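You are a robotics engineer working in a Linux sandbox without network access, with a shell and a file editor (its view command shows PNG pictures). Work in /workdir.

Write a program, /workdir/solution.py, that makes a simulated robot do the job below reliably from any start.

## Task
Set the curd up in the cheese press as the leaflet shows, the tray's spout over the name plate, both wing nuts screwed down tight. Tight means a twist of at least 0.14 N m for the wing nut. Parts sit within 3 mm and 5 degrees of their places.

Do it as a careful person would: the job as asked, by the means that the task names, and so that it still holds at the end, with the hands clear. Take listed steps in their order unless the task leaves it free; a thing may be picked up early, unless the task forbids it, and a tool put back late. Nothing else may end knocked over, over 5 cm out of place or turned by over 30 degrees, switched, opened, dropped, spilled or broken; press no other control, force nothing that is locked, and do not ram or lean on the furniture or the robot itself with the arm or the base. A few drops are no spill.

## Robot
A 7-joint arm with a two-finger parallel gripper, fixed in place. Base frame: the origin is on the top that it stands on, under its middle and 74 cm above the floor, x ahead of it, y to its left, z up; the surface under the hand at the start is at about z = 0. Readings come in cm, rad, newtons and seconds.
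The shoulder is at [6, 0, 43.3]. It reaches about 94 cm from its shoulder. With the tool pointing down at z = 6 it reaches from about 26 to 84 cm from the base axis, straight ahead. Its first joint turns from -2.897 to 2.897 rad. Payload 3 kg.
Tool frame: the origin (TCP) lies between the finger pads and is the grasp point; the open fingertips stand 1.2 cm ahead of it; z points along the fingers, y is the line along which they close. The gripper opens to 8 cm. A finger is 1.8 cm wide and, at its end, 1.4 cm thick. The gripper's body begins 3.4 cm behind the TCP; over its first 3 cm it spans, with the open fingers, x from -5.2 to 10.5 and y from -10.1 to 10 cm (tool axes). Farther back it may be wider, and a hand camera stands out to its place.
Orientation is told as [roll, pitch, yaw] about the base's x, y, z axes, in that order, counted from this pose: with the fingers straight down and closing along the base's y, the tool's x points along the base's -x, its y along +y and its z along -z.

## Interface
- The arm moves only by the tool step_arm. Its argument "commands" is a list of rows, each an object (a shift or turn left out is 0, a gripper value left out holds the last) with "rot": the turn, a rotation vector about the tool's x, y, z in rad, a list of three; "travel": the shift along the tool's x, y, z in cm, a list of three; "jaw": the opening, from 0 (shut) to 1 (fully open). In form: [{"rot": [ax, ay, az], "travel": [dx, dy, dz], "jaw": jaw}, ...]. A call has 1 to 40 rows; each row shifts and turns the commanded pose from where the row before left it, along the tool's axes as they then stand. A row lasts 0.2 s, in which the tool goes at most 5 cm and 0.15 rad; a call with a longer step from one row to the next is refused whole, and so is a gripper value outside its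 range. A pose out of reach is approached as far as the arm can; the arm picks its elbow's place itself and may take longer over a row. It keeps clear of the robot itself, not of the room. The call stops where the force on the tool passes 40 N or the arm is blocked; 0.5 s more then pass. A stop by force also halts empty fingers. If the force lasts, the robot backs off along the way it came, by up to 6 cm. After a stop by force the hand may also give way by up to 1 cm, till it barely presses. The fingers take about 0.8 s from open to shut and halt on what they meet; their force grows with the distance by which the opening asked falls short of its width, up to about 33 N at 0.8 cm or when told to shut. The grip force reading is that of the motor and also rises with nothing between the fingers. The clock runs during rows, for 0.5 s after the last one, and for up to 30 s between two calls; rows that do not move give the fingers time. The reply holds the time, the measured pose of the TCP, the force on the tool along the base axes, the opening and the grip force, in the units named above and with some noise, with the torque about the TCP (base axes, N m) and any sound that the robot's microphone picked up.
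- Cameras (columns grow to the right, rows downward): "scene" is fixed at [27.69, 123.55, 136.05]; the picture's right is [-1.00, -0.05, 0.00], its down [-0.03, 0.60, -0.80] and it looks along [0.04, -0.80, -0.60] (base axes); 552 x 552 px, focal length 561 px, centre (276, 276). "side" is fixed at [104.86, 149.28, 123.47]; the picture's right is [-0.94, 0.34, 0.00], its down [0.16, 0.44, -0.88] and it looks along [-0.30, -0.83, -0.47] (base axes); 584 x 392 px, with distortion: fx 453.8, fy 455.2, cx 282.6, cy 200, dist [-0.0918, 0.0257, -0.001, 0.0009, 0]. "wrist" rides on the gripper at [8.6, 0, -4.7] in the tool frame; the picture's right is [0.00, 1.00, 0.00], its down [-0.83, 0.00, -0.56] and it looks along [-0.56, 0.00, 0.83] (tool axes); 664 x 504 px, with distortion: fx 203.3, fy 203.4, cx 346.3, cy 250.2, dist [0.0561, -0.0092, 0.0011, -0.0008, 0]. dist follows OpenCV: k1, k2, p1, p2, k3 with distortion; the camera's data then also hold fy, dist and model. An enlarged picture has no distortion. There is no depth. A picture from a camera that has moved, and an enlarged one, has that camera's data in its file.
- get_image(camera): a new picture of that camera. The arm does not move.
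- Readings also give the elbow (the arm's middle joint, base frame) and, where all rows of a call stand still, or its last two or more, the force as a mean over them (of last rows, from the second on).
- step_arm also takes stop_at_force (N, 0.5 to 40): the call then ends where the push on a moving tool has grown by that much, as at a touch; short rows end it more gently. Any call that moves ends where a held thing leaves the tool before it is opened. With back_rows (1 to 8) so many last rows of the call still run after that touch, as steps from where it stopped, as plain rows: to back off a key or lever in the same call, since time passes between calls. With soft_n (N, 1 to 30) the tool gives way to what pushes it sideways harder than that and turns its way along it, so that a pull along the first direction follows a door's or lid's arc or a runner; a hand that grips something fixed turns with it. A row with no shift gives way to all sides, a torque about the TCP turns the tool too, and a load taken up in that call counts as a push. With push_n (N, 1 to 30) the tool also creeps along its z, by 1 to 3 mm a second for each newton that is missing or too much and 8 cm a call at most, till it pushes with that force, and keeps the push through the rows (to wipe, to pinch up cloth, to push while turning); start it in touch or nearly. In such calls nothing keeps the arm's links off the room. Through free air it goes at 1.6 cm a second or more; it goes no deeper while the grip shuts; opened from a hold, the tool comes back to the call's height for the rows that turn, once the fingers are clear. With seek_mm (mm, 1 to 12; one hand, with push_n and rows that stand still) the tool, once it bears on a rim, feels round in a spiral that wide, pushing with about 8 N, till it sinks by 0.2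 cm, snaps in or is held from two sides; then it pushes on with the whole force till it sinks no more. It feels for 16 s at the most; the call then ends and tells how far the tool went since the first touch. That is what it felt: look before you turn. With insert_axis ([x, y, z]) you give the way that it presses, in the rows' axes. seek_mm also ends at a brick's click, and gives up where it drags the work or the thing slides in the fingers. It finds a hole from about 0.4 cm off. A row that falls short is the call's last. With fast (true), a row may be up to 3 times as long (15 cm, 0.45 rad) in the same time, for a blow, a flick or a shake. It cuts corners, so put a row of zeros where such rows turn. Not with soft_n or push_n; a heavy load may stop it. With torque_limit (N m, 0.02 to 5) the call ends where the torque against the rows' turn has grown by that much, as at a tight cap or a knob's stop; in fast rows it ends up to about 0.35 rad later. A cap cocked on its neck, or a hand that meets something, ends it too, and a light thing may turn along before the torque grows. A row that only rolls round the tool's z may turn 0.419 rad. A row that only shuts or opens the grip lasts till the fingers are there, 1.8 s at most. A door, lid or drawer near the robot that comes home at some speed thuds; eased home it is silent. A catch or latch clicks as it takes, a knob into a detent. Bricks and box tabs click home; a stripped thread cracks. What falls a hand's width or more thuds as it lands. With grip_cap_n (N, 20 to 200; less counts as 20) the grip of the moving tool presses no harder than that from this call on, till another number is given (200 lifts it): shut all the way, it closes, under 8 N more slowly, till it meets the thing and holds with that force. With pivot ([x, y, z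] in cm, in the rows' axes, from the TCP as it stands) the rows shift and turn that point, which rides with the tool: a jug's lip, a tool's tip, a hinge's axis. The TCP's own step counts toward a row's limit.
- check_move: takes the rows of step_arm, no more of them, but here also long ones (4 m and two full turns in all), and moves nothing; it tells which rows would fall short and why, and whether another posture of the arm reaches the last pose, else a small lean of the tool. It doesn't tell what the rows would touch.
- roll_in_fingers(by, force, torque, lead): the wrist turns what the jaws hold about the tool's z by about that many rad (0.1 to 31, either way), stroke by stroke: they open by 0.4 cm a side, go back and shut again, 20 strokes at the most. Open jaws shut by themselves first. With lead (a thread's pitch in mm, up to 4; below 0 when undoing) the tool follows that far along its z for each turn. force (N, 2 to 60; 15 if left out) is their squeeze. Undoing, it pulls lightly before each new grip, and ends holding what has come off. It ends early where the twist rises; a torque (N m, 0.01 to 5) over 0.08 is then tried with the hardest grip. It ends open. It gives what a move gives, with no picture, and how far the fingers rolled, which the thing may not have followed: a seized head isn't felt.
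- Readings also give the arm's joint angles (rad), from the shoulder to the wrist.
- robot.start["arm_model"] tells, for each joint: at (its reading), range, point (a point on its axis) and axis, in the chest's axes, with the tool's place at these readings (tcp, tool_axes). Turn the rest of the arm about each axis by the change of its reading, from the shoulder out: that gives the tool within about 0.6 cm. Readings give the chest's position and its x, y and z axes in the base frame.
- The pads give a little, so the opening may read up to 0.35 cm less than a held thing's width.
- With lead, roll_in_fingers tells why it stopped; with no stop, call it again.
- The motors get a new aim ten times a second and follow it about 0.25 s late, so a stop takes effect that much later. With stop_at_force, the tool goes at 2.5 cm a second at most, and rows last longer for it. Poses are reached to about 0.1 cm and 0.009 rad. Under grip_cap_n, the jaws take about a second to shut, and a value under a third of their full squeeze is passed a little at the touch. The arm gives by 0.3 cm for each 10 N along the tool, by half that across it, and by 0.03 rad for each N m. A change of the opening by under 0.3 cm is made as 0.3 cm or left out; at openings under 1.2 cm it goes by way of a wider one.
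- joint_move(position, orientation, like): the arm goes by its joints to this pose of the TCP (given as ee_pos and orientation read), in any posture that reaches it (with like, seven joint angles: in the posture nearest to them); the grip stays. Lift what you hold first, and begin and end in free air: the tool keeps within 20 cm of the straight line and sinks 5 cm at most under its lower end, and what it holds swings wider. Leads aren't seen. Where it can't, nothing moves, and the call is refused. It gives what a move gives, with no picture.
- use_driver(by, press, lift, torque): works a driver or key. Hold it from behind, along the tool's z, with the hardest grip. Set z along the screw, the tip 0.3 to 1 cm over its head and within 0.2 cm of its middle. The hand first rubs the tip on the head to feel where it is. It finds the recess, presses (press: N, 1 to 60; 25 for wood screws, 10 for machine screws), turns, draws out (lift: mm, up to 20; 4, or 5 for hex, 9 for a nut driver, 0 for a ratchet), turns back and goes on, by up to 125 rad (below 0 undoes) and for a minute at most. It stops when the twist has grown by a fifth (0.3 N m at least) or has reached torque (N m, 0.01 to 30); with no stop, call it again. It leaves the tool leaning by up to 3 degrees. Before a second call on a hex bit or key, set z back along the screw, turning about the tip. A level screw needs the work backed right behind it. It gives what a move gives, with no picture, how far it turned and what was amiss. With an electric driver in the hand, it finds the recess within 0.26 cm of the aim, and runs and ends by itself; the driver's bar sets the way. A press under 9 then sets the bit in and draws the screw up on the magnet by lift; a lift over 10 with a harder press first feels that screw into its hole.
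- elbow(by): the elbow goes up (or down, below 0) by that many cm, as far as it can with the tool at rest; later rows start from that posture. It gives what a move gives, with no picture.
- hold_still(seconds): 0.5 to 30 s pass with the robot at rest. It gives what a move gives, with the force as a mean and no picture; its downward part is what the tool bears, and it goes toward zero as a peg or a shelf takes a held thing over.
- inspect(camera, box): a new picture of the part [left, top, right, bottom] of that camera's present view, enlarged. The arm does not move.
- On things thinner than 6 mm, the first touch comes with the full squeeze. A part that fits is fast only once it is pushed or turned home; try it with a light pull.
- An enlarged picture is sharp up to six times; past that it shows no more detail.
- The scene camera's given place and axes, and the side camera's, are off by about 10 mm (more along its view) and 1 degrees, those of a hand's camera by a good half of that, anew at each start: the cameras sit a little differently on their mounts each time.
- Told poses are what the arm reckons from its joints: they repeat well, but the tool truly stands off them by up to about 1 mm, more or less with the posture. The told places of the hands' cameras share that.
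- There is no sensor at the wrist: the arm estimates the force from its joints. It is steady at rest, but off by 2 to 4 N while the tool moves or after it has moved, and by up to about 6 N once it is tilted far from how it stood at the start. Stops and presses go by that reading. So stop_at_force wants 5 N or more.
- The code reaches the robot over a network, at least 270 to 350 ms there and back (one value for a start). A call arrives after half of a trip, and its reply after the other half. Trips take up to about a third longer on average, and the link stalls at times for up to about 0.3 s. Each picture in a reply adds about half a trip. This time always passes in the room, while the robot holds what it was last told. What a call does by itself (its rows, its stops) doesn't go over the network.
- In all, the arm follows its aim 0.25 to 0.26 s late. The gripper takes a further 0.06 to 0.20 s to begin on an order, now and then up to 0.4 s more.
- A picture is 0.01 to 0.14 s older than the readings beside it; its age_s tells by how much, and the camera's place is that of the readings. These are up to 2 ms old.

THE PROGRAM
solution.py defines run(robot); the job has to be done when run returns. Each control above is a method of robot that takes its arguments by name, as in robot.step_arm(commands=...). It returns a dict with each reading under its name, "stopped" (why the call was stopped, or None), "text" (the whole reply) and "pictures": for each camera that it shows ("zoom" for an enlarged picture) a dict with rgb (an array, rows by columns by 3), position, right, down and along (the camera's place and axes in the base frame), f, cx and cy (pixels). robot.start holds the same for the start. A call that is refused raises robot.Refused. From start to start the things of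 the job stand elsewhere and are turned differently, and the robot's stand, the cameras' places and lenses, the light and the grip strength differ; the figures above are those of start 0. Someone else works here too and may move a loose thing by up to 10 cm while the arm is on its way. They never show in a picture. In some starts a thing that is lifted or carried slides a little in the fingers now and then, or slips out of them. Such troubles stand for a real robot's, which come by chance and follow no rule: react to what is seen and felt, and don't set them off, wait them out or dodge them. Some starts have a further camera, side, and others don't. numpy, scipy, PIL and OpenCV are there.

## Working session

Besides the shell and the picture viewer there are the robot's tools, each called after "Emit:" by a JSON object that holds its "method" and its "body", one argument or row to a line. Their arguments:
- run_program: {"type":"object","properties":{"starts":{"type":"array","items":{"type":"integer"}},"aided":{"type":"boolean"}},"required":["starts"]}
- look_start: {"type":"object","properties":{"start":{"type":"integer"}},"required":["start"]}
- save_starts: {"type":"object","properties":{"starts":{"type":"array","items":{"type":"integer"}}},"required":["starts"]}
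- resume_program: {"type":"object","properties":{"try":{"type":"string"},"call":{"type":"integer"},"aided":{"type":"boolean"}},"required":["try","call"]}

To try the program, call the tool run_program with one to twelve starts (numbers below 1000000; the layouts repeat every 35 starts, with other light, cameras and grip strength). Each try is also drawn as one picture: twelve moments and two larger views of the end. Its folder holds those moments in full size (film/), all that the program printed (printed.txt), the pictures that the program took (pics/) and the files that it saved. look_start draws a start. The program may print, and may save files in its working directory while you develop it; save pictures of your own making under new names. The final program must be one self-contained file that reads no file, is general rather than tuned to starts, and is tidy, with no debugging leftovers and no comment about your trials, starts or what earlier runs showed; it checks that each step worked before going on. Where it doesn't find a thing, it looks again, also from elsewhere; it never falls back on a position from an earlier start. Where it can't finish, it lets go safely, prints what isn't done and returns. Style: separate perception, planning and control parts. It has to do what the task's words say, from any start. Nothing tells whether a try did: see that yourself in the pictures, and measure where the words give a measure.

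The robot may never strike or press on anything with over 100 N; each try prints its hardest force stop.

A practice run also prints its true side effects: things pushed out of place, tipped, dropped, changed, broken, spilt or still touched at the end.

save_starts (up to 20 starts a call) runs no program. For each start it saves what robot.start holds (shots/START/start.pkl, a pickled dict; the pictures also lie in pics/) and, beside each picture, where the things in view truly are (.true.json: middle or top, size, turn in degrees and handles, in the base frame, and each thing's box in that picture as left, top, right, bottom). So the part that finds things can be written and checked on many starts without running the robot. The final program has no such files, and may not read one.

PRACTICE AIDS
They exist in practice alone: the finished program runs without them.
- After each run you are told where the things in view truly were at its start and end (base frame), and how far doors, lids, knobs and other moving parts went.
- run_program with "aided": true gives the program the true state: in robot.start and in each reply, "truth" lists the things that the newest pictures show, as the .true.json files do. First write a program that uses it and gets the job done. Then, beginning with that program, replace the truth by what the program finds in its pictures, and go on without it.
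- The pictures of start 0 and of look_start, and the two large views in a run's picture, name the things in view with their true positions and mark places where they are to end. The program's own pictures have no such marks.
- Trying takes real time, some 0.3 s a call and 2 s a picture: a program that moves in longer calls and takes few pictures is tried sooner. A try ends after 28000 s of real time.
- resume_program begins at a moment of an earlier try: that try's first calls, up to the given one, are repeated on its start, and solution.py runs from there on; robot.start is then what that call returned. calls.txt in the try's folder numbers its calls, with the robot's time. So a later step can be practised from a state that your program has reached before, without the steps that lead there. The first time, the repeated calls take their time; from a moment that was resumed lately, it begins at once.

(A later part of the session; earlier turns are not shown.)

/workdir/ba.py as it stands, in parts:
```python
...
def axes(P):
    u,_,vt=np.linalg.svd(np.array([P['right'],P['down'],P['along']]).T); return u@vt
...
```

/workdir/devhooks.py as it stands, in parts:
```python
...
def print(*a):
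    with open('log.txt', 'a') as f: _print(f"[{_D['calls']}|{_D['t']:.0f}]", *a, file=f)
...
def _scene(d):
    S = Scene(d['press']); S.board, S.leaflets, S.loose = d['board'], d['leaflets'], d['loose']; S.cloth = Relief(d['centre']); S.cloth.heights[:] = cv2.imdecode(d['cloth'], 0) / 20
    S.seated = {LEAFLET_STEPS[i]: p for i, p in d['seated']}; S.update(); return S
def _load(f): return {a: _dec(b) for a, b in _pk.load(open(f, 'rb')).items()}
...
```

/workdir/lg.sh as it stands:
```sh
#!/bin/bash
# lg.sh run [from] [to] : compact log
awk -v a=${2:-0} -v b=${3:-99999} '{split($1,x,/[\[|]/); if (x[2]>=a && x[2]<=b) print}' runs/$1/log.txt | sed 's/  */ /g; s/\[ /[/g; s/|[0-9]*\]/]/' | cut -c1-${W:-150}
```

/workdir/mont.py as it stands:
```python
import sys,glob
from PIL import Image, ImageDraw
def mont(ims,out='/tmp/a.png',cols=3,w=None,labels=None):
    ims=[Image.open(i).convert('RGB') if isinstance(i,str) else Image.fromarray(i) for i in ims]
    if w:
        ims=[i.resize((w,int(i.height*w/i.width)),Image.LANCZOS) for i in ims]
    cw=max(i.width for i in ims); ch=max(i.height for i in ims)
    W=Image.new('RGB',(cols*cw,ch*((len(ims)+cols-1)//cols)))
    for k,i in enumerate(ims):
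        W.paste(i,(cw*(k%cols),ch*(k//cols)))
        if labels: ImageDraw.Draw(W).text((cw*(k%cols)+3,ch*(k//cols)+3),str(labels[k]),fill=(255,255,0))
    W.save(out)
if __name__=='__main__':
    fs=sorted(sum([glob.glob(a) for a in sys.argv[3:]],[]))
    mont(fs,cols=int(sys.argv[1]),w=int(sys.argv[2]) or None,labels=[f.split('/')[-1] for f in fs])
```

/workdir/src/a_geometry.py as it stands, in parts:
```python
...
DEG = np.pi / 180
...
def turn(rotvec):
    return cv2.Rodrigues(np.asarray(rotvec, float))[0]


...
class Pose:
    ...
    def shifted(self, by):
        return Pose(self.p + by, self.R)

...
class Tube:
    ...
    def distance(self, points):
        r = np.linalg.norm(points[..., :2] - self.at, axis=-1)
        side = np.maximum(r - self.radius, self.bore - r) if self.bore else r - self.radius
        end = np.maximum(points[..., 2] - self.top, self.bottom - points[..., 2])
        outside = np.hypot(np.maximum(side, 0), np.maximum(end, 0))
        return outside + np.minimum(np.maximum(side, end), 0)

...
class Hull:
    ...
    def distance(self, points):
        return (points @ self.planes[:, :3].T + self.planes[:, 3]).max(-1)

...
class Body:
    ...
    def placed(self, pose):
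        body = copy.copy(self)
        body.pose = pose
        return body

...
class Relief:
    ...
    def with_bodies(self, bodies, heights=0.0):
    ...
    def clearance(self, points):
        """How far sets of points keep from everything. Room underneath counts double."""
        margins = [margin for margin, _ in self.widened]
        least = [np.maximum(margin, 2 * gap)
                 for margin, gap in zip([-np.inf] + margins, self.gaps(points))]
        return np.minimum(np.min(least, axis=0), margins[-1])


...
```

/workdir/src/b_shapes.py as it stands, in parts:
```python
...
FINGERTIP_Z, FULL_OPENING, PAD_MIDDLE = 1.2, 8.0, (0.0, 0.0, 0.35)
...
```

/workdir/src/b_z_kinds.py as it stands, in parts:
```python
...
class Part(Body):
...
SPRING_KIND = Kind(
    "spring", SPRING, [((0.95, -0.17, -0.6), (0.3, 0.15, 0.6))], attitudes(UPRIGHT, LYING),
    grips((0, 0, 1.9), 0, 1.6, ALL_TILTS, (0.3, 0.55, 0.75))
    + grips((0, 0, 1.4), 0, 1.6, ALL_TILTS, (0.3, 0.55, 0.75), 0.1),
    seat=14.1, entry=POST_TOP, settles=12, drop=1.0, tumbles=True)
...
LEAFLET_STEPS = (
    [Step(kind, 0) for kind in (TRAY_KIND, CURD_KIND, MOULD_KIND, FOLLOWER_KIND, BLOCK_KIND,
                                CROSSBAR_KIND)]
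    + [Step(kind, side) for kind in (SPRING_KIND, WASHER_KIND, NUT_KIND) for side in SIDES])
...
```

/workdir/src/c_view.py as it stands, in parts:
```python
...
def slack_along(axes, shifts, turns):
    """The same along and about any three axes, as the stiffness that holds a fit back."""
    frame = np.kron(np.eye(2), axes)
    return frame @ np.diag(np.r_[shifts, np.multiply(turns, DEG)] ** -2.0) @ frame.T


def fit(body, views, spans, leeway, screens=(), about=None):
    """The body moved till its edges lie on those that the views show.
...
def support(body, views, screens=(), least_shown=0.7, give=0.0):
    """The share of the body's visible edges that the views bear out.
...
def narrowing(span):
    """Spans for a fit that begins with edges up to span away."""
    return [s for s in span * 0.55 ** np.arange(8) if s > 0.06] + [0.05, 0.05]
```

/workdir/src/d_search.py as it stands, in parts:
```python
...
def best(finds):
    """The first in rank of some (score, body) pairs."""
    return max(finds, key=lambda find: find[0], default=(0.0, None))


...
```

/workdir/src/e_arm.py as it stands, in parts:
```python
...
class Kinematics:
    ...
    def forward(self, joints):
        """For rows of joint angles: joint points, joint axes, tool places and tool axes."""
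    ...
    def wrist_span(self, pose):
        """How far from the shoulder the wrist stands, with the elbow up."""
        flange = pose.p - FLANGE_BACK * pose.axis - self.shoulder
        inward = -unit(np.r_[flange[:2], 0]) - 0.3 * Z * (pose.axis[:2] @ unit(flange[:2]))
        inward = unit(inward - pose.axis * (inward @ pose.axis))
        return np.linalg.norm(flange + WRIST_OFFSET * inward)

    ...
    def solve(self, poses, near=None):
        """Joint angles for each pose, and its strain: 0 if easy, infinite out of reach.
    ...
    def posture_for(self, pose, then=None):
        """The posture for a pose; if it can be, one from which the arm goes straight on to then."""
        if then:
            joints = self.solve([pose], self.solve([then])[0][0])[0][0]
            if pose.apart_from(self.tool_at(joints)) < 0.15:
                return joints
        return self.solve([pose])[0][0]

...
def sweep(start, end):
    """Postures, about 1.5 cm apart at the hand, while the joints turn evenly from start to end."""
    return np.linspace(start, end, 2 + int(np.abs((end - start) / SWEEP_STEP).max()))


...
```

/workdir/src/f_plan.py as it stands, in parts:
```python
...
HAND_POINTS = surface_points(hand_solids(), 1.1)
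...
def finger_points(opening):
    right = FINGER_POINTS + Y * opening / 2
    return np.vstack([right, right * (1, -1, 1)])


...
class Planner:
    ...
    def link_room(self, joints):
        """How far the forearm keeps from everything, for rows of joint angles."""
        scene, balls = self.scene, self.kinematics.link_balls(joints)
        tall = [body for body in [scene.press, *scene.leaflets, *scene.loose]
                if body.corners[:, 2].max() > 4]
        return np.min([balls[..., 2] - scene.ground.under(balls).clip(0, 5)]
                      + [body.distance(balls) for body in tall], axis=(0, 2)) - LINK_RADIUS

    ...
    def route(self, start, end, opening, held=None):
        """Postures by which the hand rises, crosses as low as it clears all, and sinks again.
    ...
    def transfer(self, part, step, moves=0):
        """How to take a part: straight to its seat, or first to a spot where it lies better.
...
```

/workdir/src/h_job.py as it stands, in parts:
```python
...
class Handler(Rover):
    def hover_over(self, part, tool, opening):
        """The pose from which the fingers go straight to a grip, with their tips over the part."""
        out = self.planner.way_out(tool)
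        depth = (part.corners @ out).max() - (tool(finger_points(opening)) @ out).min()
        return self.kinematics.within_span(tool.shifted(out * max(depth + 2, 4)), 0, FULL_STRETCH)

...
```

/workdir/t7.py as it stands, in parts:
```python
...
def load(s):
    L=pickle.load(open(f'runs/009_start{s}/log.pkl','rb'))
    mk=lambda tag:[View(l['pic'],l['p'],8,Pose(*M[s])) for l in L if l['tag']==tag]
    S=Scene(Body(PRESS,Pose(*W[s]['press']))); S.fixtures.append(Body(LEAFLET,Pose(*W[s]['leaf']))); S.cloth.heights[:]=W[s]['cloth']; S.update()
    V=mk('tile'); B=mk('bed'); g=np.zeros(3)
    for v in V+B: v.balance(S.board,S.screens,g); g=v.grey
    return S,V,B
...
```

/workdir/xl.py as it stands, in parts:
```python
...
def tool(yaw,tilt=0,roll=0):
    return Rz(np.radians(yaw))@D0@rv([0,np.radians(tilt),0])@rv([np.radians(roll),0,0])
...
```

```bash
cd /workdir && sed -n 385,397p runs/047_start84/calls.txt; W=200 ./lg.sh 047_start84 395 1200 | grep -i "stop\|setback\|plan\|exam" | head -70; cat dl.py; cat t19.py
```

```text
385 720.2 s joint_move
386 722.6 s joint_move
387 723.9 s joint_move
388 724.3 s inspect
389 728.5 s step_arm
390 729.9 s joint_move
391 734.6 s joint_move
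392 735.9 s joint_move
393 737.1 s joint_move
394 738.4 s joint_move
395 739.7 s joint_move
396 741.2 s step_arm
397 742.6 s step_arm
[395] STOP the force on the tool passed its limit at 40 N (the readings are from after the stop) [29.15, 7.21, 9.9] [-0.9, -1.8, 3.1]
[395] Setback with the spring: the hand was stopped on its way
[424] exam spring at [12.54 10.61 2.52] axis [0.01 -0.02 1. ] [0.95, 0.72]
[424] plan seat=True 0.3+0.5 tilt 14>15 lean 0 grip [-0.08 0. 2.19] w 1.6 cpu 2
[447] STOP row 7: F [34.01, 25.01, 20.44] [0.0, -0.2, 1.9]
[448] STOP row 4: F [34.04, 25.04, 20.43] [0.0, 0.7, 2.4]
[449] STOP row 2: it sank and bears again, or is held from two sides [34.11, 25.16, 19.21] [-1.2, 1.5, 0.8]
[450] STOP row 2: F [34.11, 25.17, 19.21] [-0.1, 0.9, 2.6]
[451] STOP row 2: it sank and bears again, or is held from two sides [34.11, 25.15, 19.19] [-0.8, 2.2, 1.0]
[459] STOP row 7: F [34.01, 24.97, 20.43] [-1.5, -0.4, 1.0]
[460] STOP row 4: F [34.01, 25.04, 20.43] [0.1, 0.9, 0.1]
[461] STOP row 2: it sank and bears again, or is held from two sides [34.1, 25.14, 19.18] [-0.6, 0.9, 0.6]
[462] STOP row 2: F [34.1, 25.14, 19.18] [-0.8, -0.1, 0.9]
[463] STOP row 2: it sank and bears again, or is held from two sides [34.07, 25.11, 19.12] [-1.0, 0.8, 0.2]
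[471] STOP row 6: F [33.87, 24.93, 20.48] [-0.4, 1.0, 3.0]
[472] STOP row 4: F [33.86, 24.92, 20.48] [-0.4, 1.4, 0.6]
[473] STOP row 2: it sank and bears again, or is held from two sides [34.07, 25.13, 19.17] [-1.1, 2.8, 1.4]
[474] STOP row 2: F [34.07, 25.13, 19.17] [-1.8, 2.5, 0.8]
[475] STOP row 2: it sank and bears again, or is held from two sides [34.09, 25.07, 19.06] [-1.2, 0.9, 0.5]
[484] STOP row 4: F [34.11, 25.07, 19.11] [-2.6, 1.6, 1.7]
[485] STOP row 2: F [34.12, 25.07, 19.12] [-3.5, 0.4, 1.7]
[491] STOP row 7: F [33.89, 25.12, 20.41] [-0.9, -0.1, 1.0]
[492] STOP row 3: F [33.86, 25.08, 20.42] [-0.1, 0.2, 1.0]
[493] STOP row 2: it sank and bears again, or is held from two sides [34.03, 25.09, 19.05] [1.0, 1.3, 1.9]
[494] STOP row 2: F [34.03, 25.08, 19.04] [-0.3, 1.1, 2.0]
[495] STOP row 2: it sank and bears again, or is held from two sides [34.06, 25.01, 18.94] [-1.1, 1.3, 0.6]
[504] STOP row 4: F [34.06, 25.03, 18.97] [0.5, 2.5, 0.8]
[505] STOP row 2: F [34.06, 25.02, 18.98] [0.2, 3.0, 1.4]
[506] STOP row 2: it sank and bears again, or is held from two sides [33.94, 24.96, 18.62] [-0.6, -0.5, -1.8]
[507] STOP row 2: F [33.93, 24.96, 18.62] [-0.8, -0.5, 0.4]
[508] STOP row 2: it sank and bears again, or is held from two sides [33.87, 24.9, 18.13] [0.7, 1.4, -0.7]
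[509] STOP row 2: F [33.86, 24.89, 18.06] [0.0, 2.3, -1.2]
[510] STOP row 2: it sank and bears again, or is held from two sides [33.89, 24.85, 17.89] [-2.8, 1.4, 0.3]
[515] STOP row 7: F [33.7, 24.77, 20.43] [-1.5, 1.3, -1.2]
[516] STOP row 3: F [33.68, 24.74, 20.43] [-1.6, 0.4, 1.1]
[517] STOP row 2: it sank and bears again, or is held from two sides [33.94, 25.0, 18.76] [-0.5, 0.3, 1.0]
[518] STOP row 2: F [33.94, 25.0, 18.77] [-1.3, 0.6, 1.7]
[519] STOP row 2: it sank and bears again, or is held from two sides [33.98, 24.95, 18.73] [-2.3, 1.3, 2.0]
[526] STOP row 8: F [34.19, 25.16, 20.15] [-1.4, 0.5, 1.8]
[527] STOP row 3: F [34.17, 25.15, 20.13] [-1.2, 1.0, 1.7]
[528] STOP row 2: it sank and bears again, or is held from two sides [33.94, 24.95, 18.63] [0.2, 2.3, -1.3]
[529] STOP row 3: F [33.94, 24.95, 18.63] [-3.3, 0.3, 3.2]
[531] STOP row 2: F [33.93, 24.87, 18.04] [-1.4, 2.0, -1.3]
[532] STOP row 2: F [33.92, 24.85, 17.95] [-2.1, 2.5, -0.5]
[533] STOP row 2: F [33.92, 24.85, 17.96] [-3.7, 0.9, 1.5]
[534] STOP row 2: it sank and bears again, or is held from two sides [33.9, 24.82, 17.77] [0.4, -0.7, 1.2]
[546] STOP row 4: F [34.02, 24.95, 18.94] [-0.6, 0.1, 1.8]
[547] STOP row 2: F [34.02, 24.95, 18.94] [0.0, 0.5, 0.8]
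[548] STOP row 2: it sank and bears again, or is held from two sides [34.02, 24.92, 18.89] [-1.3, 0.9, 0.4]
[557] STOP row 3: F [34.0, 25.02, 18.95] [-1.2, 0.5, 1.9]
[558] STOP row 2: F [34.0, 25.02, 18.95] [-0.1, 0.5, 1.8]
[559] STOP row 2: it sank and bears again, or is held from two sides [34.0, 25.0, 18.9] [0.2, 0.9, 0.6]
[567] STOP row 6: F [33.81, 25.0, 20.38] [-0.6, 0.9, -0.2]
[568] STOP row 3: F [33.83, 25.02, 20.37] [-1.1, 1.5, -0.2]
[569] STOP row 2: it sank and bears again, or is held from two sides [33.96, 25.03, 18.86] [-1.2, -0.5, 1.3]
[570] STOP row 2: F [33.96, 25.03, 18.88] [-0.9, -0.2, 3.2]
[571] STOP row 2: it sank and bears again, or is held from two sides [33.92, 24.96, 18.61] [-0.2, 1.9, -1.7]
[572] STOP row 2: F [33.92, 24.96, 18.62] [-0.5, 2.1, -1.5]
[573] STOP row 2: it sank and bears again, or is held from two sides [33.9, 24.84, 18.24] [-1.3, 2.2, -0.3]
[574] STOP row 2: F [33.9, 24.84, 18.21] [-0.3, 0.3, 0.7]
[575] STOP row 2: it sank and bears again, or is held from two sides [33.8, 24.79, 17.53] [0.1, 1.1, -0.6]
[576] STOP row 3: F [33.8, 24.79, 17.52] [-1.6, 0.0, 0.4]
[577] STOP row 2: it sank and bears again, or is held from two sides [33.83, 24.79, 15.54] [-1.0, 0.6, 1.8]
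[592] exam spring at [11.13 -11.77 2.61] axis [-0.01 0.01 1. ] [0.83, 0.84]
[592] plan seat=True 5.2+0.8 tilt 16>15 lean 0 grip [-0.08 0. 2.19] w 1.6 cpu 2
[599] STOP the force on the tool passed its limit at 40 N (the readings are from after the stop) [27.89, 6.82, 8.44] [1.3, 0.6, -1.7]
[599] Setback with the spring: the hand was stopped on its way
[633] exam spring at [11.12 -11.74 2.53] axis [-0.01 0.01 1. ] [0.86, 0.88]
[633] plan seat=True 5.2+0.8 tilt 16>15 lean 0 grip [-0.08 0. 2.19] w 1.6 cpu 2
[640] STOP the force on the tool passed its limit at 40 N (the readings are from after the stop) [27.88, 6.81, 8.42] [-0.6, 1.3, 0.3]
# offline: full source + dev loaders
import sys,glob,time,pickle,json,os
for f in sorted(glob.glob('/workdir/src/[a-z]_*.py')): exec(compile(open(f).read(),f,'exec'))
_h=open('/workdir/devhooks.py').read(); _p=print
exec(_h[:_h.index('@_wrap(View')]); print=_p
_d=open('/workdir/dv.py').read(); exec(_d[_d.index('from mont'):])
# offline routes on the truth of all layouts: least clearance along each route
exec(open('t10.py').read().split("if __name__")[0])
class H: pass
for f in sorted(glob.glob('src/[g-h]_*.py')): exec(compile(open(f).read(),f,'exec'))
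def check(pl, a, b, opening, held, tag):
    K=pl.kinematics; t0=time.process_time(); way=[a[1]]+pl.route(a,b,opening,held); cpu=time.process_time()-t0
    S=pl.scene; rel=S.standing.with_bodies(S.loose); pts=np.vstack([HAND_POINTS,finger_points(opening)]+([held.pose(held.shape.skin)] if held else []))
    worst=[9,9,9]; n=0; dur=0
    for p,q in zip(way,way[1:]):
        if np.abs(p-q).max()<.012: continue
        n+=1; dur+=1.1+np.abs(p-q).max()/.75
        Q=sweep(p,q); _,_,P,R=K.forward(Q); W=pts@R.transpose(0,2,1)+P[:,None]
        worst=np.minimum(worst,[rel.clearance(W).min(),S.stand.distance(W).min(),pl.link_room(Q).min()])
    miss=b[0].apart_from(K.tool_at(way[-1])); STAT.append((n,dur,cpu))
    if min(worst)<0.6 or miss>.2: return f' {tag}{np.round(worst,1)}'+(f'miss{miss:.1f}' if miss>.2 else '')
    return ''
STAT=[]
for s in map(int,sys.argv[2:]):
    S=world(s,int(sys.argv[1]))
    if not S: continue
    Kn=Kinematics(pickle.load(open(f'shots/{s}/start.pkl','rb'))); pl=Planner(Kn,S); o=''; h=H(); h.planner=pl; h.kinematics=Kn
    now=Kn.tool_at(Kn.zero),Kn.zero
    def go(T,then,opening,held,tag):
        global now,o
        if T is None: o+=' NONE'+tag; return
        g=T,Kn.posture_for(T,then); o+=check(pl,now,g,opening,held,tag); now=g
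    for step in LEAFLET_STEPS:
        ps=[p for p in S.loose if p.kind is step.kind]; nm=step.kind.name[:3]
        for rep in range(4):
            if not ps: break
            part=ps[0]; r=pl.transfer(part,step,rep)
            if not r.pick: o+=' FAIL'+nm; S.loose.remove(part); break
            go(pl.viewpoint(around(part.middle,.5),15+1.3*part.shape.reach,now[0],slant=.45),None,4,None,nm+'V')
            g=r.pick.grip; go(Handler.hover_over(h,Part(part.kind,r.pick.part),r.pick.tool,g.opening),r.pick.tool,g.opening,None,nm+'H')
            held=part.placed(g.tool.inv()); S.loose.remove(part); k=step.kind
            T=r.put.tool.shifted(Z*(k.entry-r.put.part.p[2]+HOVER_GAP)-5*S.press.pose.R[:,1]*(k is CROSSBAR_KIND)) if r.to_seat else r.put.tool.shifted(3*Z)
            go(T,r.put.tool,g.width,held,nm+('S' if r.to_seat else 'A')); S.loose.append(part)
            T=Handler.hover_over(h,Part(k,r.put.part),r.put.tool,g.release); now=T,Kn.posture_for(T,r.put.tool)
            p=apply(S,part,r)
            if not p: break
            ps=[p]
        S.seated[step]=Pose([step.side*POST_X,0,step.kind.seat]); S.update()
    print(s,o,flush=True)
A=np.array(STAT); print('pieces,dur,cpu mean',A.mean(0),'max',A.max(0))
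```

```bash
cd /workdir && W=150 ./lg.sh 047_start84 424 500 | grep -v "STOP"; W=150 ./lg.sh 047_start84 575 600 | grep -v STOP;  ls runs/047_start84/ov_04[3-6]*; python3 mont.py 3 1500 $(ls runs/047_start84/ov_04[3-5]* | head -6)
```

```text
[424] exam spring at [12.54 10.61 2.52] axis [0.01 -0.02 1. ] [0.95, 0.72]
[424] plan seat=True 0.3+0.5 tilt 14>15 lean 0 grip [-0.08 0. 2.19] w 1.6 cpu 2
[436] hand 0.76 d [-0.13 0. -0.01] rot [-0. -16.9 0. ] w 1.5
[441] hand 0.63 d [0. 0. 0.] rot [0. 0. 0.] w 1.5
[441] seat shift [0.01 0.04 0. ]
[449] SEEK [0.07 0.12 -1.22] time: 845.9
[451] SEEK [0. -0.02 -0.02] time: 851.7
[451] lower False [0.13 0.16 3.01] drop 0.0 F [-0.8 2.2 1. ]
[453] hand 0.64 d [0. 0. 0.] rot [0. 0. 0.] w 1.5
[453] seat shift [-0.02 0.02 0. ]
[461] SEEK [0.09 0.1 -1.25] time: 869.3
[463] SEEK [-0.03 -0.03 -0.06] time: 875.1
[463] lower False [0.12 0.14 2.94] drop 0.0 F [-1. 0.8 0.2]
[465] hand 0.63 d [0. 0. 0.] rot [0. 0. 0.] w 1.5
[465] seat shift [0.01 0.03 0. ]
[473] SEEK [0.21 0.21 -1.31] time: 896.6
[475] SEEK [0.02 -0.06 -0.11] time: 903.1
[475] lower False [0.23 0.21 2.88] drop 0.0 F [-1.2 0.9 0.5]
[477] hand 0.62 d [0. 0. 0.] rot [0. 0. 0.] w 1.5
[477] seat shift [0.01 0.03 0. ]
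[486] SEEK [-0.03 -0.05 -0.13] time: 934.5
[486] lower False [-0. -0.09 2.81] drop 0.0 F [0.1 -0.1 4.6]
[488] hand 0.62 d [0. 0. 0.] rot [0. 0. 0.] w 1.5
[488] seat shift [-0. 0.04 0. ]
[493] SEEK [0.17 0.01 -1.37] time: 948.2
[495] SEEK [0.03 -0.07 -0.1 ] time: 954.5
[495] lower False [0.21 -0.1 2.76] drop 0.0 F [-1.1 1.3 0.6]
[497] hand 0.61 d [0. 0. 0.] rot [0. 0. 0.] w 1.5
[497] seat shift [0. 0.07 0. ]
[575] SEEK [-0.1 -0.05 -0.68] time: 1154.7
[577] SEEK [0.03 0. -1.98] time: 1161.6
[577] lower True [-0.03 -0.14 -0.47] drop 0.0 F [-1. 0.6 1.8]
[585] seat check spring: 0.96 off [0.1 -0.01 -0.09] tilt 0.2 ok
[585] STEP spring 1 cpu 128
[592] exam spring at [11.13 -11.77 2.61] axis [-0.01 0.01 1. ] [0.83, 0.84]
[592] plan seat=True 5.2+0.8 tilt 16>15 lean 0 grip [-0.08 0. 2.19] w 1.6 cpu 2
[599] Setback with the spring: the hand was stopped on its way
runs/047_start84/ov_0436_2_hand.jpg
runs/047_start84/ov_0441_3_hand.jpg
runs/047_start84/ov_0441_4_guide.jpg
runs/047_start84/ov_0453_5_hand.jpg
runs/047_start84/ov_0453_6_guide.jpg
runs/047_start84/ov_0465_7_hand.jpg
runs/047_start84/ov_0465_8_guide.jpg
```

View /tmp/a.png

```text
read_image /tmp/a.png failed: ret.returncode=1, ret.stderr=b'convert: the picture is 4500x2276 pixels; each side may be at most 4096\n'
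```

```bash
cd /workdir && cat mont.py; python3 mont.py 3 520 runs/047_start84/ov_043[0-6]*hand* runs/047_start84/ov_0441* runs/047_start84/ov_0453*
```

```text
import sys,glob
from PIL import Image, ImageDraw
def mont(ims,out='/tmp/a.png',cols=3,w=None,labels=None):
    ims=[Image.open(i).convert('RGB') if isinstance(i,str) else Image.fromarray(i) for i in ims]
    if w:
        ims=[i.resize((w,int(i.height*w/i.width)),Image.LANCZOS) for i in ims]
    cw=max(i.width for i in ims); ch=max(i.height for i in ims)
    W=Image.new('RGB',(cols*cw,ch*((len(ims)+cols-1)//cols)))
    for k,i in enumerate(ims):
        W.paste(i,(cw*(k%cols),ch*(k//cols)))
        if labels: ImageDraw.Draw(W).text((cw*(k%cols)+3,ch*(k//cols)+3),str(labels[k]),fill=(255,255,0))
    W.save(out)
if __name__=='__main__':
    fs=sorted(sum([glob.glob(a) for a in sys.argv[3:]],[]))
    mont(fs,cols=int(sys.argv[1]),w=int(sys.argv[2]) or None,labels=[f.split('/')[-1] for f in fs])
```

View /tmp/a.png

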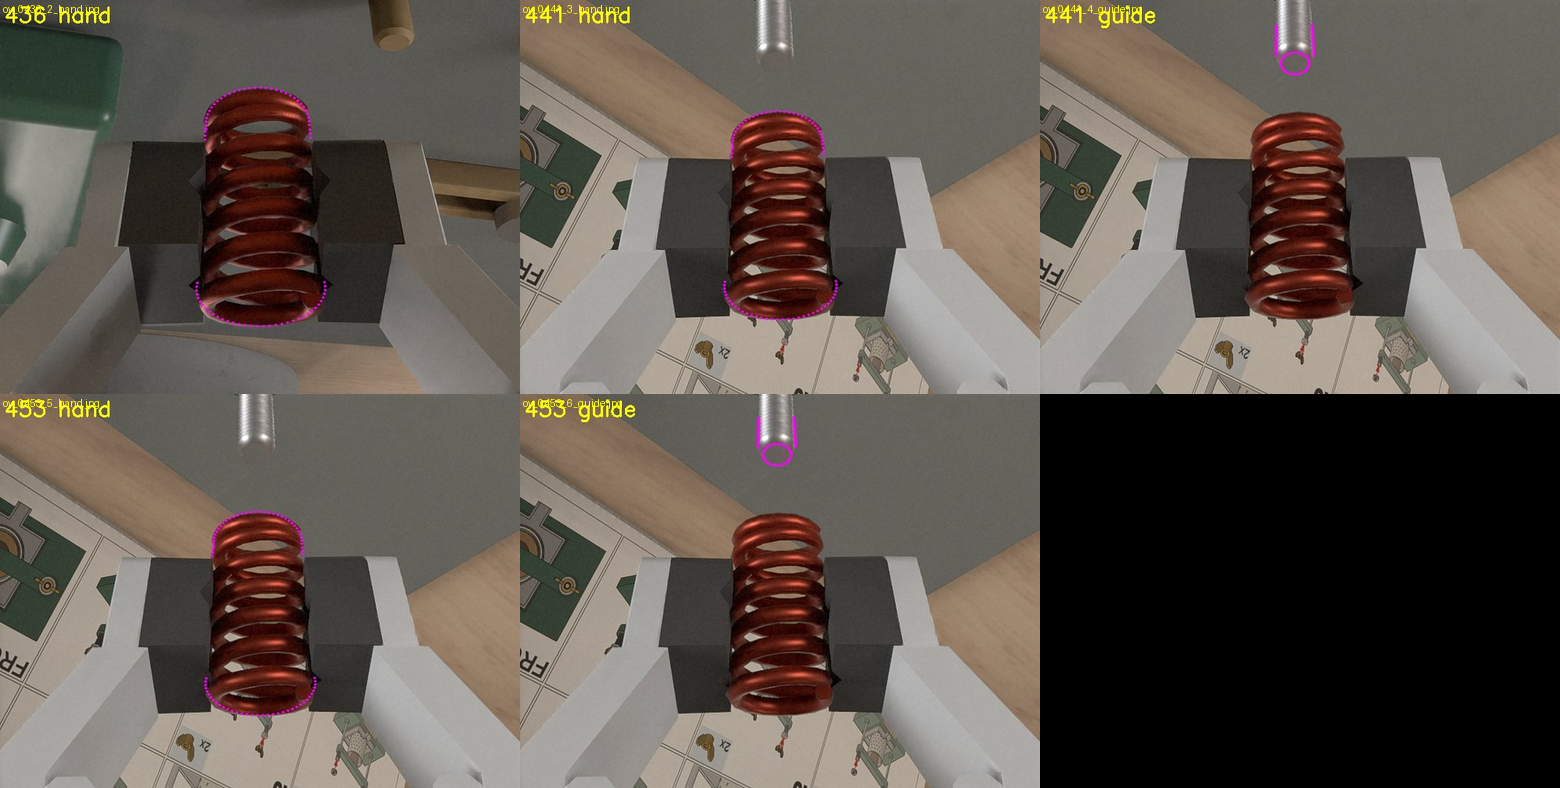

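```bash
cd /workdir && W=150 ./lg.sh 047_start84 500 577 | grep -v "STOP\|SEEK\|seat shift"; for r in runs/04[47]_* runs/038_*; do awk -v r=$r '/STEP/{s=$3} /plan seat/{p=$0} s=="spring" && / hand / && !/d \[0. 0. 0.\]/ {print r, $0}' $r/log.txt; done | sed 's/  */ /g' | cut -c1-140
```

```text
[510] lower False [-0.2 -0.05 1.71] drop 0.0 F [-2.8 1.4 0.3]
[512] hand 0.61 d [0. 0. 0.] rot [0. 0. 0.] w 1.5
[519] lower False [0.29 0.2 2.55] drop 0.0 F [-2.3 1.3 2. ]
[521] hand 0.62 d [0. 0. 0.] rot [0. 0. 0.] w 1.5
[534] lower False [-0.27 -0.39 1.59] drop 0.0 F [0.4 -0.7 1.2]
[537] hand 0.81 d [-0.04 0. -0.17] rot [0. -5.3 0. ] w 1.5
[539] hand 0.77 d [0. 0. 0.] rot [0. 0. 0.] w 1.5
[548] lower False [0.01 -0.08 2.88] drop 0.0 F [-1.3 0.9 0.4]
[550] hand 0.78 d [0. 0. 0.] rot [0. 0. 0.] w 1.5
[559] lower False [-0.01 -0.01 2.89] drop 0.0 F [0.2 0.9 0.6]
[561] hand 0.77 d [0. 0. 0.] rot [0. 0. 0.] w 1.5
[577] lower True [-0.03 -0.14 -0.47] drop 0.0 F [-1. 0.6 1.8]
runs/044_start73 [252|465] hand 0.89 d [-0.04 0. 0.17] rot [-0. -5.5 -0. ] w 1.52
runs/044_start75 [241|434] hand 0.73 d [-0.03 -0. 0.18] rot [ 0. -3.8 0. ] w 1.55
runs/044_start76 [347|697] hand 0.64 d [-0.06 -0. 0.01] rot [ 0. -7.7 0. ] w 1.56
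runs/044_start78 [647|1448] hand 0.89 d [-0.05 0. 0.08] rot [-0. -7. -0.] w 1.63
runs/044_start79 [308|602] hand 0.62 d [-0.08 -0. -0.09] rot [ 0. -11.2 -0. ] w 1.59
runs/044_start81 [281|499] hand 0.79 d [-0.04 -0. 0.16] rot [ 0. -5.7 0. ] w 1.5
runs/047_start118 [427|774] hand 0.55 d [ 0.49 -0. -0.1 ] rot [ 0. 9.6 -0. ] w 1.44
runs/047_start121 [335|630] hand 0.77 d [-0.05 0. -0.05] rot [-0. -6.9 -0. ] w 1.5
runs/047_start122 [418|869] hand 0.77 d [-0.04 0. 0.18] rot [-0. -5.6 -0. ] w 1.58
runs/047_start124 [369|681] hand 0.62 d [-0.06 0. -0.07] rot [-0. -8. 0.] w 1.54
runs/047_start84 [395|740] Setback with the spring: the hand was stopped on its way
runs/047_start84 [436|820] hand 0.76 d [-0.13 0. -0.01] rot [ -0. -16.9 0. ] w 1.5
runs/047_start84 [537|1072] hand 0.81 d [-0.04 0. -0.17] rot [ 0. -5.3 0. ] w 1.5
runs/047_start84 [599|1202] Setback with the spring: the hand was stopped on its way
runs/047_start84 [640|1286] Setback with the spring: the hand was stopped on its way
runs/047_start84 [680|1370] Setback with the spring: the hand was stopped on its way
runs/047_start84 [722|1467] Setback with the spring: the hand was stopped on its way
runs/047_start84 [761|1552] Setback with the spring: the hand was stopped on its way
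runs/047_start84 [802|1633] Setback with the spring: the hand was stopped on its way
runs/047_start84 [845|1731] Setback with the spring: the hand was stopped on its way
runs/047_start84 [886|1815] Setback with the spring: the hand was stopped on its way
runs/047_start84 [927|1903] Setback with the spring: the hand was stopped on its way
runs/047_start84 [1100|2211] Setback with the spring: the hand was stopped on its way
runs/047_start84 [1140|2287] Setback with the spring: the hand was stopped on its way
runs/047_start84 [1177|2354] Setback with the spring: the hand was stopped on its way
runs/047_start88 [327|628] hand 0.68 d [-0.05 0. -0.17] rot [-0. -6.3 0. ] w 1.62
runs/047_start90 [415|763] hand 0.63 d [-0.07 -0. 0.03] rot [ -0. -10.3 0. ] w 1.49
runs/047_start91 [268|489] hand 0.85 d [-0.05 -0. 0.18] rot [ 0. -3.9 0. ] w 1.48
runs/047_start93 [489|938] hand 0.94 d [-0.04 -0. 0.13] rot [ 0. -4.5 0. ] w 1.41
runs/047_start93 [526|995] hand 0.74 d [-0.09 0. 0.01] rot [ 0. -11.7 0. ] w 1.53
runs/047_start93 [530|1001] hand 0.78 d [-0.05 0. 0.21] rot [-0. -6.3 -0. ] w 1.44
runs/047_start94 [284|527] hand 0.84 d [-0.05 0. 0.1 ] rot [-0. -6.1 0. ] w 1.56
runs/038_start103 [318|558] hand 0.77 d [-0.08 -0. 0.15] rot [ 0. -4.8 0. ] w 1.45
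runs/038_start104 [473|873] hand 0.90 d [ 0.01 -0. 0.28] rot [ 0. 1.2 -0. ] w 1.44
runs/038_start97 [282|491] hand 0.80 d [ 0.06 -0. -0.02] rot [0. 8.1 0. ] w 1.44
```

```bash
cd /workdir && cat > t28.py <<'EOF'
exec(open('dl.py').read())
rows=[]
for f in sorted(glob.glob('runs/04[47]_*/hand_*.pkl'), key=lambda f:(f.split('/')[1],int(f.split('_')[-1][:-4]))):
    try: d=_load(f)
    except Exception as e: continue
    e=d['expected']
    if e.kind is not SPRING_KIND: continue
    view=d['view']; axes=view.tool.R; pads=view.tool(PAD_MIDDLE)
    key=f.split('/')[1]; n=int(f.split('_')[-1][:-4])
    if rows and rows[-1][0]==key and n-rows[-1][1]<14: rows[-1][1]=n; continue
    lee=slack_along(axes,(0.001,0.001,0.1),(0.05,0.05,0.05)); sc=[]; dz=[]
    for sw in range(-30,31,10):
        pose=Pose(pads,turn(axes[:,1]*sw*DEG))@e.pose.shifted(-pads)
        r=best((support(p,[view],least_shown=.3),p) for p in [fit(e.placed(pose),[view],narrowing(s),lee,about=pads) for s in (.35,.15)])
        sc.append(r[0]); dz.append((r[1].pose.p-pose.p)@axes[:,2])
    ax=axes.T@e.pose.axis
    rows.append([key,n]); print(key,n,'ax %.0f'%(np.degrees(np.arctan2(-ax[0],-ax[2]))),np.round(sc,2),'dz %.2f'%dz[3], 'w',view.opening)
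EOF
OMP_NUM_THREADS=1 python3 t28.py
```

```text
044_start71 247 ax -15 [0.36 0.37 0.45 0.58 0.23 0.14 0.02] dz 0.07 w 1.5
044_start71 324 ax 0 [0.34 0.42 0.63 0.71 0.25 0.3  0.05] dz 0.01 w 1.5
044_start72 285 ax -30 [0.46 0.41 0.47 0.66 0.34 0.26 0.18] dz 0.13 w 1.5
044_start72 323 ax 15 [0.29 0.55 0.78 0.69 0.26 0.2  0.35] dz -0.11 w 1.56
044_start73 252 ax 0 [0.34 0.45 0.68 0.67 0.46 0.29 0.04] dz 0.15 w 1.52
044_start73 289 ax -15 [0.3  0.31 0.4  0.58 0.27 0.15 0.02] dz 0.02 w 1.55
044_start74 284 ax 0 [0.36 0.45 0.59 0.92 0.56 0.34 0.17] dz 0.08 w 1.6
044_start74 322 ax -0 [0.38 0.48 0.61 0.71 0.55 0.29 0.11] dz 0.11 w 1.56
044_start75 241 ax -0 [0.26 0.31 0.78 0.48 0.52 0.38 0.16] dz 0.02 w 1.55
044_start75 280 ax 15 [0.07 0.26 0.8  0.75 0.44 0.24 0.35] dz 0.08 w 1.52
044_start76 343 ax 0 [0.41 0.52 0.82 0.5  0.16 0.06 0.04] dz -0.03 w 1.56
044_start76 394 ax 15 [0.21 0.65 0.82 0.64 0.27 0.31 0.33] dz -0.05 w 1.52
044_start77 272 ax -15 [0.29 0.31 0.42 0.51 0.31 0.09 0.03] dz 0.02 w 1.54
044_start77 307 ax -75 [0.54 0.67 0.56 0.56 0.51 0.15 0.29] dz -0.10 w 1.43
044_start78 642 ax 0 [0.36 0.47 0.75 0.68 0.38 0.08 0.05] dz 0.03 w 1.63
044_start78 686 ax 0 [0.25 0.41 0.68 0.76 0.56 0.11 0.05] dz 0.06 w 1.54
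044_start79 308 ax 30 [0.44 0.58 0.64 0.28 0.25 0.2  0.1 ] dz -0.13 w 1.59
044_start79 397 ax -0 [0.29 0.39 0.68 0.51 0.41 0.26 0.14] dz -0.00 w 1.61
044_start81 247 ax -30 [0.3  0.34 0.51 0.74 0.42 0.25 0.14] dz 0.03 w 1.59
044_start81 281 ax -0 [0.1  0.15 0.75 0.59 0.44 0.3  0.26] dz 0.06 w 1.5
044_start82 294 ax 15 [0.14 0.58 0.69 0.7  0.4  0.33 0.35] dz 0.06 w 1.62
044_start82 334 ax 15 [0.16 0.58 0.78 0.69 0.37 0.31 0.33] dz 0.09 w 1.55
047_start118 287 ax 15 [0.16 0.58 0.62 0.68 0.32 0.31 0.32] dz -0.06 w 1.54
047_start118 328 ax 121 [0.42 0.57 0.66 0.67 0.57 0.52 0.45] dz -0.05 w 2.8
047_start118 353 ax 75 [0.27 0.37 0.44 0.7  0.66 0.19 0.1 ] dz 0.08 w 1.44
047_start118 391 ax 90 [0.22 0.35 0.58 0.77 0.46 0.25 0.13] dz 0.05 w 3.08
047_start118 422 ax 75 [0.28 0.46 0.59 0.86 0.48 0.3  0.26] dz 0.12 w 1.44
047_start121 295 ax -15 [0.33 0.39 0.53 0.9  0.46 0.17 0.05] dz -0.11 w 1.61
047_start121 332 ax 0 [0.22 0.31 0.77 0.5  0.19 0.07 0.05] dz -0.03 w 1.5
047_start122 382 ax 0 [0.4  0.49 0.73 0.56 0.43 0.1  0.06] dz -0.06 w 1.58
047_start122 418 ax -0 [0.39 0.46 0.65 0.57 0.43 0.17 0.05] dz 0.09 w 1.58
047_start124 369 ax 15 [0.34 0.73 0.61 0.56 0.16 0.18 0.36] dz -0.14 w 1.54
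047_start124 406 ax 90 [0.21 0.36 0.52 0.73 0.68 0.14 0.05] dz -0.04 w 1.43
047_start84 436 ax 15 [0.33 0.66 0.64 0.54 0.12 0.08 0.21] dz -0.25 w 1.5
047_start84 512 ax -2 [0.04 0.09 0.46 0.59 0.22 0.12 0.06] dz -0.12 w 1.5
047_start84 537 ax -2 [0.07 0.43 0.48 0.62 0.11 0.09 0.02] dz -0.17 w 1.5
047_start85 257 ax -15 [0.28 0.4  0.54 0.58 0.35 0.14 0.07] dz 0.03 w 1.46
047_start85 293 ax -15 [0.35 0.45 0.66 0.67 0.34 0.13 0.02] dz 0.07 w 1.55
047_start88 327 ax 15 [0.27 0.55 0.69 0.65 0.17 0.23 0.32] dz -0.21 w 1.62
047_start88 376 ax 90 [0.06 0.22 0.41 0.6  0.59 0.35 0.14] dz 0.03 w 1.43
047_start90 379 ax 15 [0.23 0.38 0.74 0.66 0.41 0.2  0.24] dz -0.02 w 1.52
047_start90 415 ax 30 [0.54 0.6  0.61 0.3  0.29 0.26 0.05] dz -0.04 w 1.49
047_start91 268 ax -0 [0.02 0.13 0.73 0.71 0.58 0.38 0.36] dz 0.07 w 1.48
047_start91 308 ax -0 [0.24 0.39 0.67 0.63 0.46 0.13 0.33] dz -0.14 w 1.52
047_start92 287 ax -0 [0.22 0.24 0.6  0.61 0.54 0.31 0.14] dz 0.04 w 1.58
047_start92 347 ax 90 [0.19 0.38 0.58 0.78 0.33 0.23 0.01] dz 0.13 w 1.42
047_start93 457 ax 88 [0.26 0.3  0.37 0.4  0.43 0.42 0.4 ] dz 0.03 w 2.76
047_start93 484 ax -75 [0.27 0.41 0.47 0.44 0.46 0.07 0.31] dz 0.00 w 1.41
047_start93 526 ax -0 [0.33 0.45 0.75 0.48 0.2  0.09 0.12] dz -0.03 w 1.53
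047_start94 252 ax 0 [0.32 0.42 0.63 0.75 0.46 0.31 0.05] dz 0.05 w 1.48
047_start94 284 ax 15 [0.39 0.53 0.88 0.71 0.41 0.24 0.21] dz 0.03 w 1.56
```

```bash
cd /workdir && cat > t29.py <<'EOF'
exec(open('dl.py').read())
run,name=sys.argv[1:3]
d=_load(f'runs/{run}/{name}.pkl'); S=_scene(d); K=Kinematics(pickle.load(open(f'runs/{run}/start.pkl','rb'))); pl=Planner(K,S)
part=d['part']; step=[s for s in LEAFLET_STEPS if s.kind is part.kind and s not in S.seated][0]
t=time.process_time(); r=pl.transfer(part,step); print('cpu',time.process_time()-t, r.cost, r.to_seat)
class H: pass
h=H(); h.planner=pl; h.kinematics=K
g=r.pick.grip; hov=Handler.hover_over(h,Part(part.kind,r.pick.part),r.pick.tool,g.opening)
print('pick',r.pick.tool.p,r.pick.tool.R[:,2],r.pick.tool.R[:,0],K.solve([r.pick.tool]),'span',K.wrist_span(r.pick.tool),'hover',hov.p,K.wrist_span(hov))
T=d['views'][-1].tool; a=T,K.posture_for(T); b=hov,K.posture_for(hov,r.pick.tool)
way=[a[1]]+pl.route(a,b,g.opening); rel=S.standing.with_bodies(S.loose); pts=np.vstack([HAND_POINTS,finger_points(g.opening)])
for p,q in zip(way,way[1:]):
    Q=sweep(p,q); _,_,P,R=K.forward(Q); W=pts@R.transpose(0,2,1)+P[:,None]
    print(P[-1],q,np.round([rel.clearance(W).min(),S.stand.distance(W).min(),pl.link_room(Q).min()],1))
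EOF
OMP_NUM_THREADS=1 python3 t29.py 047_start84 exam_388;  OMP_NUM_THREADS=1 python3 t29.py 047_start84 exam_592
```

```text
cpu 1.09050166 5.9305533809736275 True
pick [22.27  5.3   3.34] [-0.26  0.06 -0.96] [ 0.93 -0.26 -0.27] (array([[-0.01,  0.69,  0.17,  3.  ,  0.06, -0.29, -2.79]]), array([1.04])) span 22.444455421329998 hover [22.29  5.37  7.34] 19.434602880753054
[24.55 16.91 17.34] [ 0.8  -0.02  0.01  2.93 -0.37  0.63 -0.21] [ 1.5  6.7 17.2]
[30.8   8.54 18.68] [-0.27 -0.16  0.66  3.01  0.54  0.49 -3.01] [ 1.5  6.8 17.5]
[30.76  8.33 16.12] [-0.27 -0.01  0.62  3.01  0.47  0.34 -2.98] [ 1.5 11.5 15.1]
[30.17  7.81 13.26] [-0.19  0.15  0.49  3.01  0.36  0.18 -2.93] [ 0.  10.9 12.7]
[28.99  7.21 10.4 ] [-0.13  0.3   0.4   3.01  0.33  0.03 -2.93] [-1.1  9.7 10.9]
[27.17  6.34  7.41] [-0.12  0.47  0.36  3.01  0.32 -0.15 -2.96] [-5.6  7.9  9.8]
cpu 2.1366974610000002 6.008967249593332 True
pick [22.25  5.3   3.33] [-0.27  0.03 -0.96] [ 0.95 -0.15 -0.27] (array([[ 0.05,  0.68,  0.14,  3.  ,  0.05, -0.27, -2.88]]), array([0.98])) span 22.534547572040196 hover [22.26  5.35  7.33] 19.541323509537868
[24.5  16.9  17.33] [ 0.8  -0.03  0.01  2.93 -0.37  0.63 -0.21] [ 1.5  6.6 17.2]
[30.87  8.48 18.71] [-0.17 -0.15  0.54  3.01  0.44  0.49 -3.05] [ 1.5  6.8 17.5]
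[30.76  8.27 16.12] [-0.16 -0.01  0.51  3.01  0.38  0.34 -3.02] [ 1.5 11.6 15.1]
[30.05  7.78 13.23] [-0.1   0.14  0.4   3.01  0.29  0.2  -2.97] [ 0.2 10.9 12.7]
[28.91  7.23 10.38] [-0.05  0.29  0.32  3.01  0.26  0.04 -2.97] [-1.   9.7 10.9]
[27.15  6.43  7.42] [-0.04  0.46  0.29  3.01  0.25 -0.13 -3.  ] [-1.6  7.9  9.8]
```

```bash
cd /workdir && W=190 ./lg.sh 047_start90 0 9999 | grep -i "setback\|STEP wing\|exam wing\|survey\|plan" | tail -42
```

```text
[747] SURVEY ['win[-3. -18.]']
[755] exam wing nut at [-2.65 -18.52 1.24] axis [0.16 0.91 0.39] [0.87, 0.79]
[755] plan seat=False 5.0+0.1 tilt 25>25 lean 67 grip [0.13 1.06 2.24] w 4.2 cpu 2
[755] Setback with the wing nut: no way to take it was found
[778] SURVEY ['win[-3. -18.]']
[785] exam wing nut at [-2.57 -18.5 1.22] axis [0.18 0.9 0.39] [0.72, 0.74]
[785] plan seat=False 10.8+0.1 tilt 25>25 lean 67 grip [-0.11 1.06 1.21] w 4.0 cpu 2
[797] Setback with the wing nut: the wing nut has gone from under the hand
[822] SURVEY ['win[-3. -18.]']
[833] exam wing nut at [-2.64 -18.53 1.21] axis [0.17 0.9 0.39] [0.88, 0.79]
[833] plan seat=False 10.9+0.1 tilt 25>25 lean 67 grip [-0.12 1.05 1.21] w 4.0 cpu 2
[833] Setback with the wing nut: no way to take it was found
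[859] SURVEY ['win[-3. -18.]']
[865] exam wing nut at [-2.6 -18.56 1.26] axis [0.17 0.9 0.39] [0.86, 0.8]
[865] Setback with the wing nut: no way to take it was found
[888] SURVEY ['win[-3. -19.]']
[899] exam wing nut at [-2.57 -18.58 1.22] axis [0.16 0.91 0.39] [0.87, 0.78]
[899] Setback with the wing nut: no way to take it was found
[922] SURVEY ['win[-3. -18.]']
[929] exam wing nut at [-2.57 -18.54 1.23] axis [0.17 0.9 0.39] [0.85, 0.76]
[929] Setback with the wing nut: no way to take it was found
[955] SURVEY ['win[-3. -18.]']
[961] exam wing nut at [-2.57 -18.48 1.26] axis [0.17 0.9 0.4 ] [0.87, 0.76]
[961] plan seat=False 12.0+0.1 tilt 25>25 lean 67 grip [-0.12 1.05 1.21] w 4.0 cpu 1
[973] Setback with the wing nut: the wing nut has gone from under the hand
[998] SURVEY ['win[-3. -19.]']
[1009] exam wing nut at [-2.64 -18.51 1.26] axis [0.17 0.9 0.39] [0.89, 0.79]
[1009] plan seat=False 10.8+0.1 tilt 25>25 lean 67 grip [-0.12 1.05 1.21] w 4.0 cpu 2
[1009] Setback with the wing nut: no way to take it was found
[1032] SURVEY ['win[-3. -19.]']
[1039] exam wing nut at [-2.58 -18.5 1.27] axis [0.17 0.91 0.39] [0.86, 0.79]
[1039] plan seat=False 10.8+0.1 tilt 25>25 lean 67 grip [-0.12 1.05 1.21] w 4.0 cpu 2
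[1051] Setback with the wing nut: the wing nut has gone from under the hand
[1079] SURVEY ['win[-3. -18.]']
[1085] exam wing nut at [-2.71 -18.53 1.28] axis [0.17 0.9 0.39] [0.84, 0.8]
[1085] plan seat=False 12.0+0.1 tilt 25>25 lean 67 grip [-0.12 1.05 1.21] w 4.0 cpu 2
[1085] Setback with the wing nut: no way to take it was found
[1108] SURVEY ['win[-3. -18.]']
[1115] exam wing nut at [-2.59 -18.51 1.24] axis [0.17 0.9 0.39] [0.86, 0.79]
[1115] plan seat=False 12.0+0.1 tilt 25>25 lean 67 grip [-0.14 1.05 1.21] w 3.9 cpu 2
[1127] Setback with the wing nut: the wing nut has gone from under the hand
[1127] Stopped: the wing nut gave too many setbacks. Not done: seat a wing nut, tighten a wing nut, tighten a wing nut.
```

```bash
cd /workdir && ls runs/047_start90/ | grep -i "ov_07[5-9]\|pick"; ls shots/20/pics shots/20 2>/dev/null | head; python3 mont.py 2 700 runs/047_start90/ov_0785*  runs/047_start90/film/11_* runs/047_start90/film/07_* $(ls runs/047_start90/pics/*.png | head -0); ls runs/047_start90/pics | wc -l
```

```text
ov_0755_7_exam.jpg
ov_0766_8_seated.jpg
ov_0785_9_exam.jpg
pick_1051.pkl
pick_1127.pkl
pick_721.pkl
pick_797.pkl
pick_973.pkl
shots/20:
pics
start.pkl

shots/20/pics:
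000_scene.json
000_scene.png
000_scene.true.json
000_side.json
000_side.png
610
```

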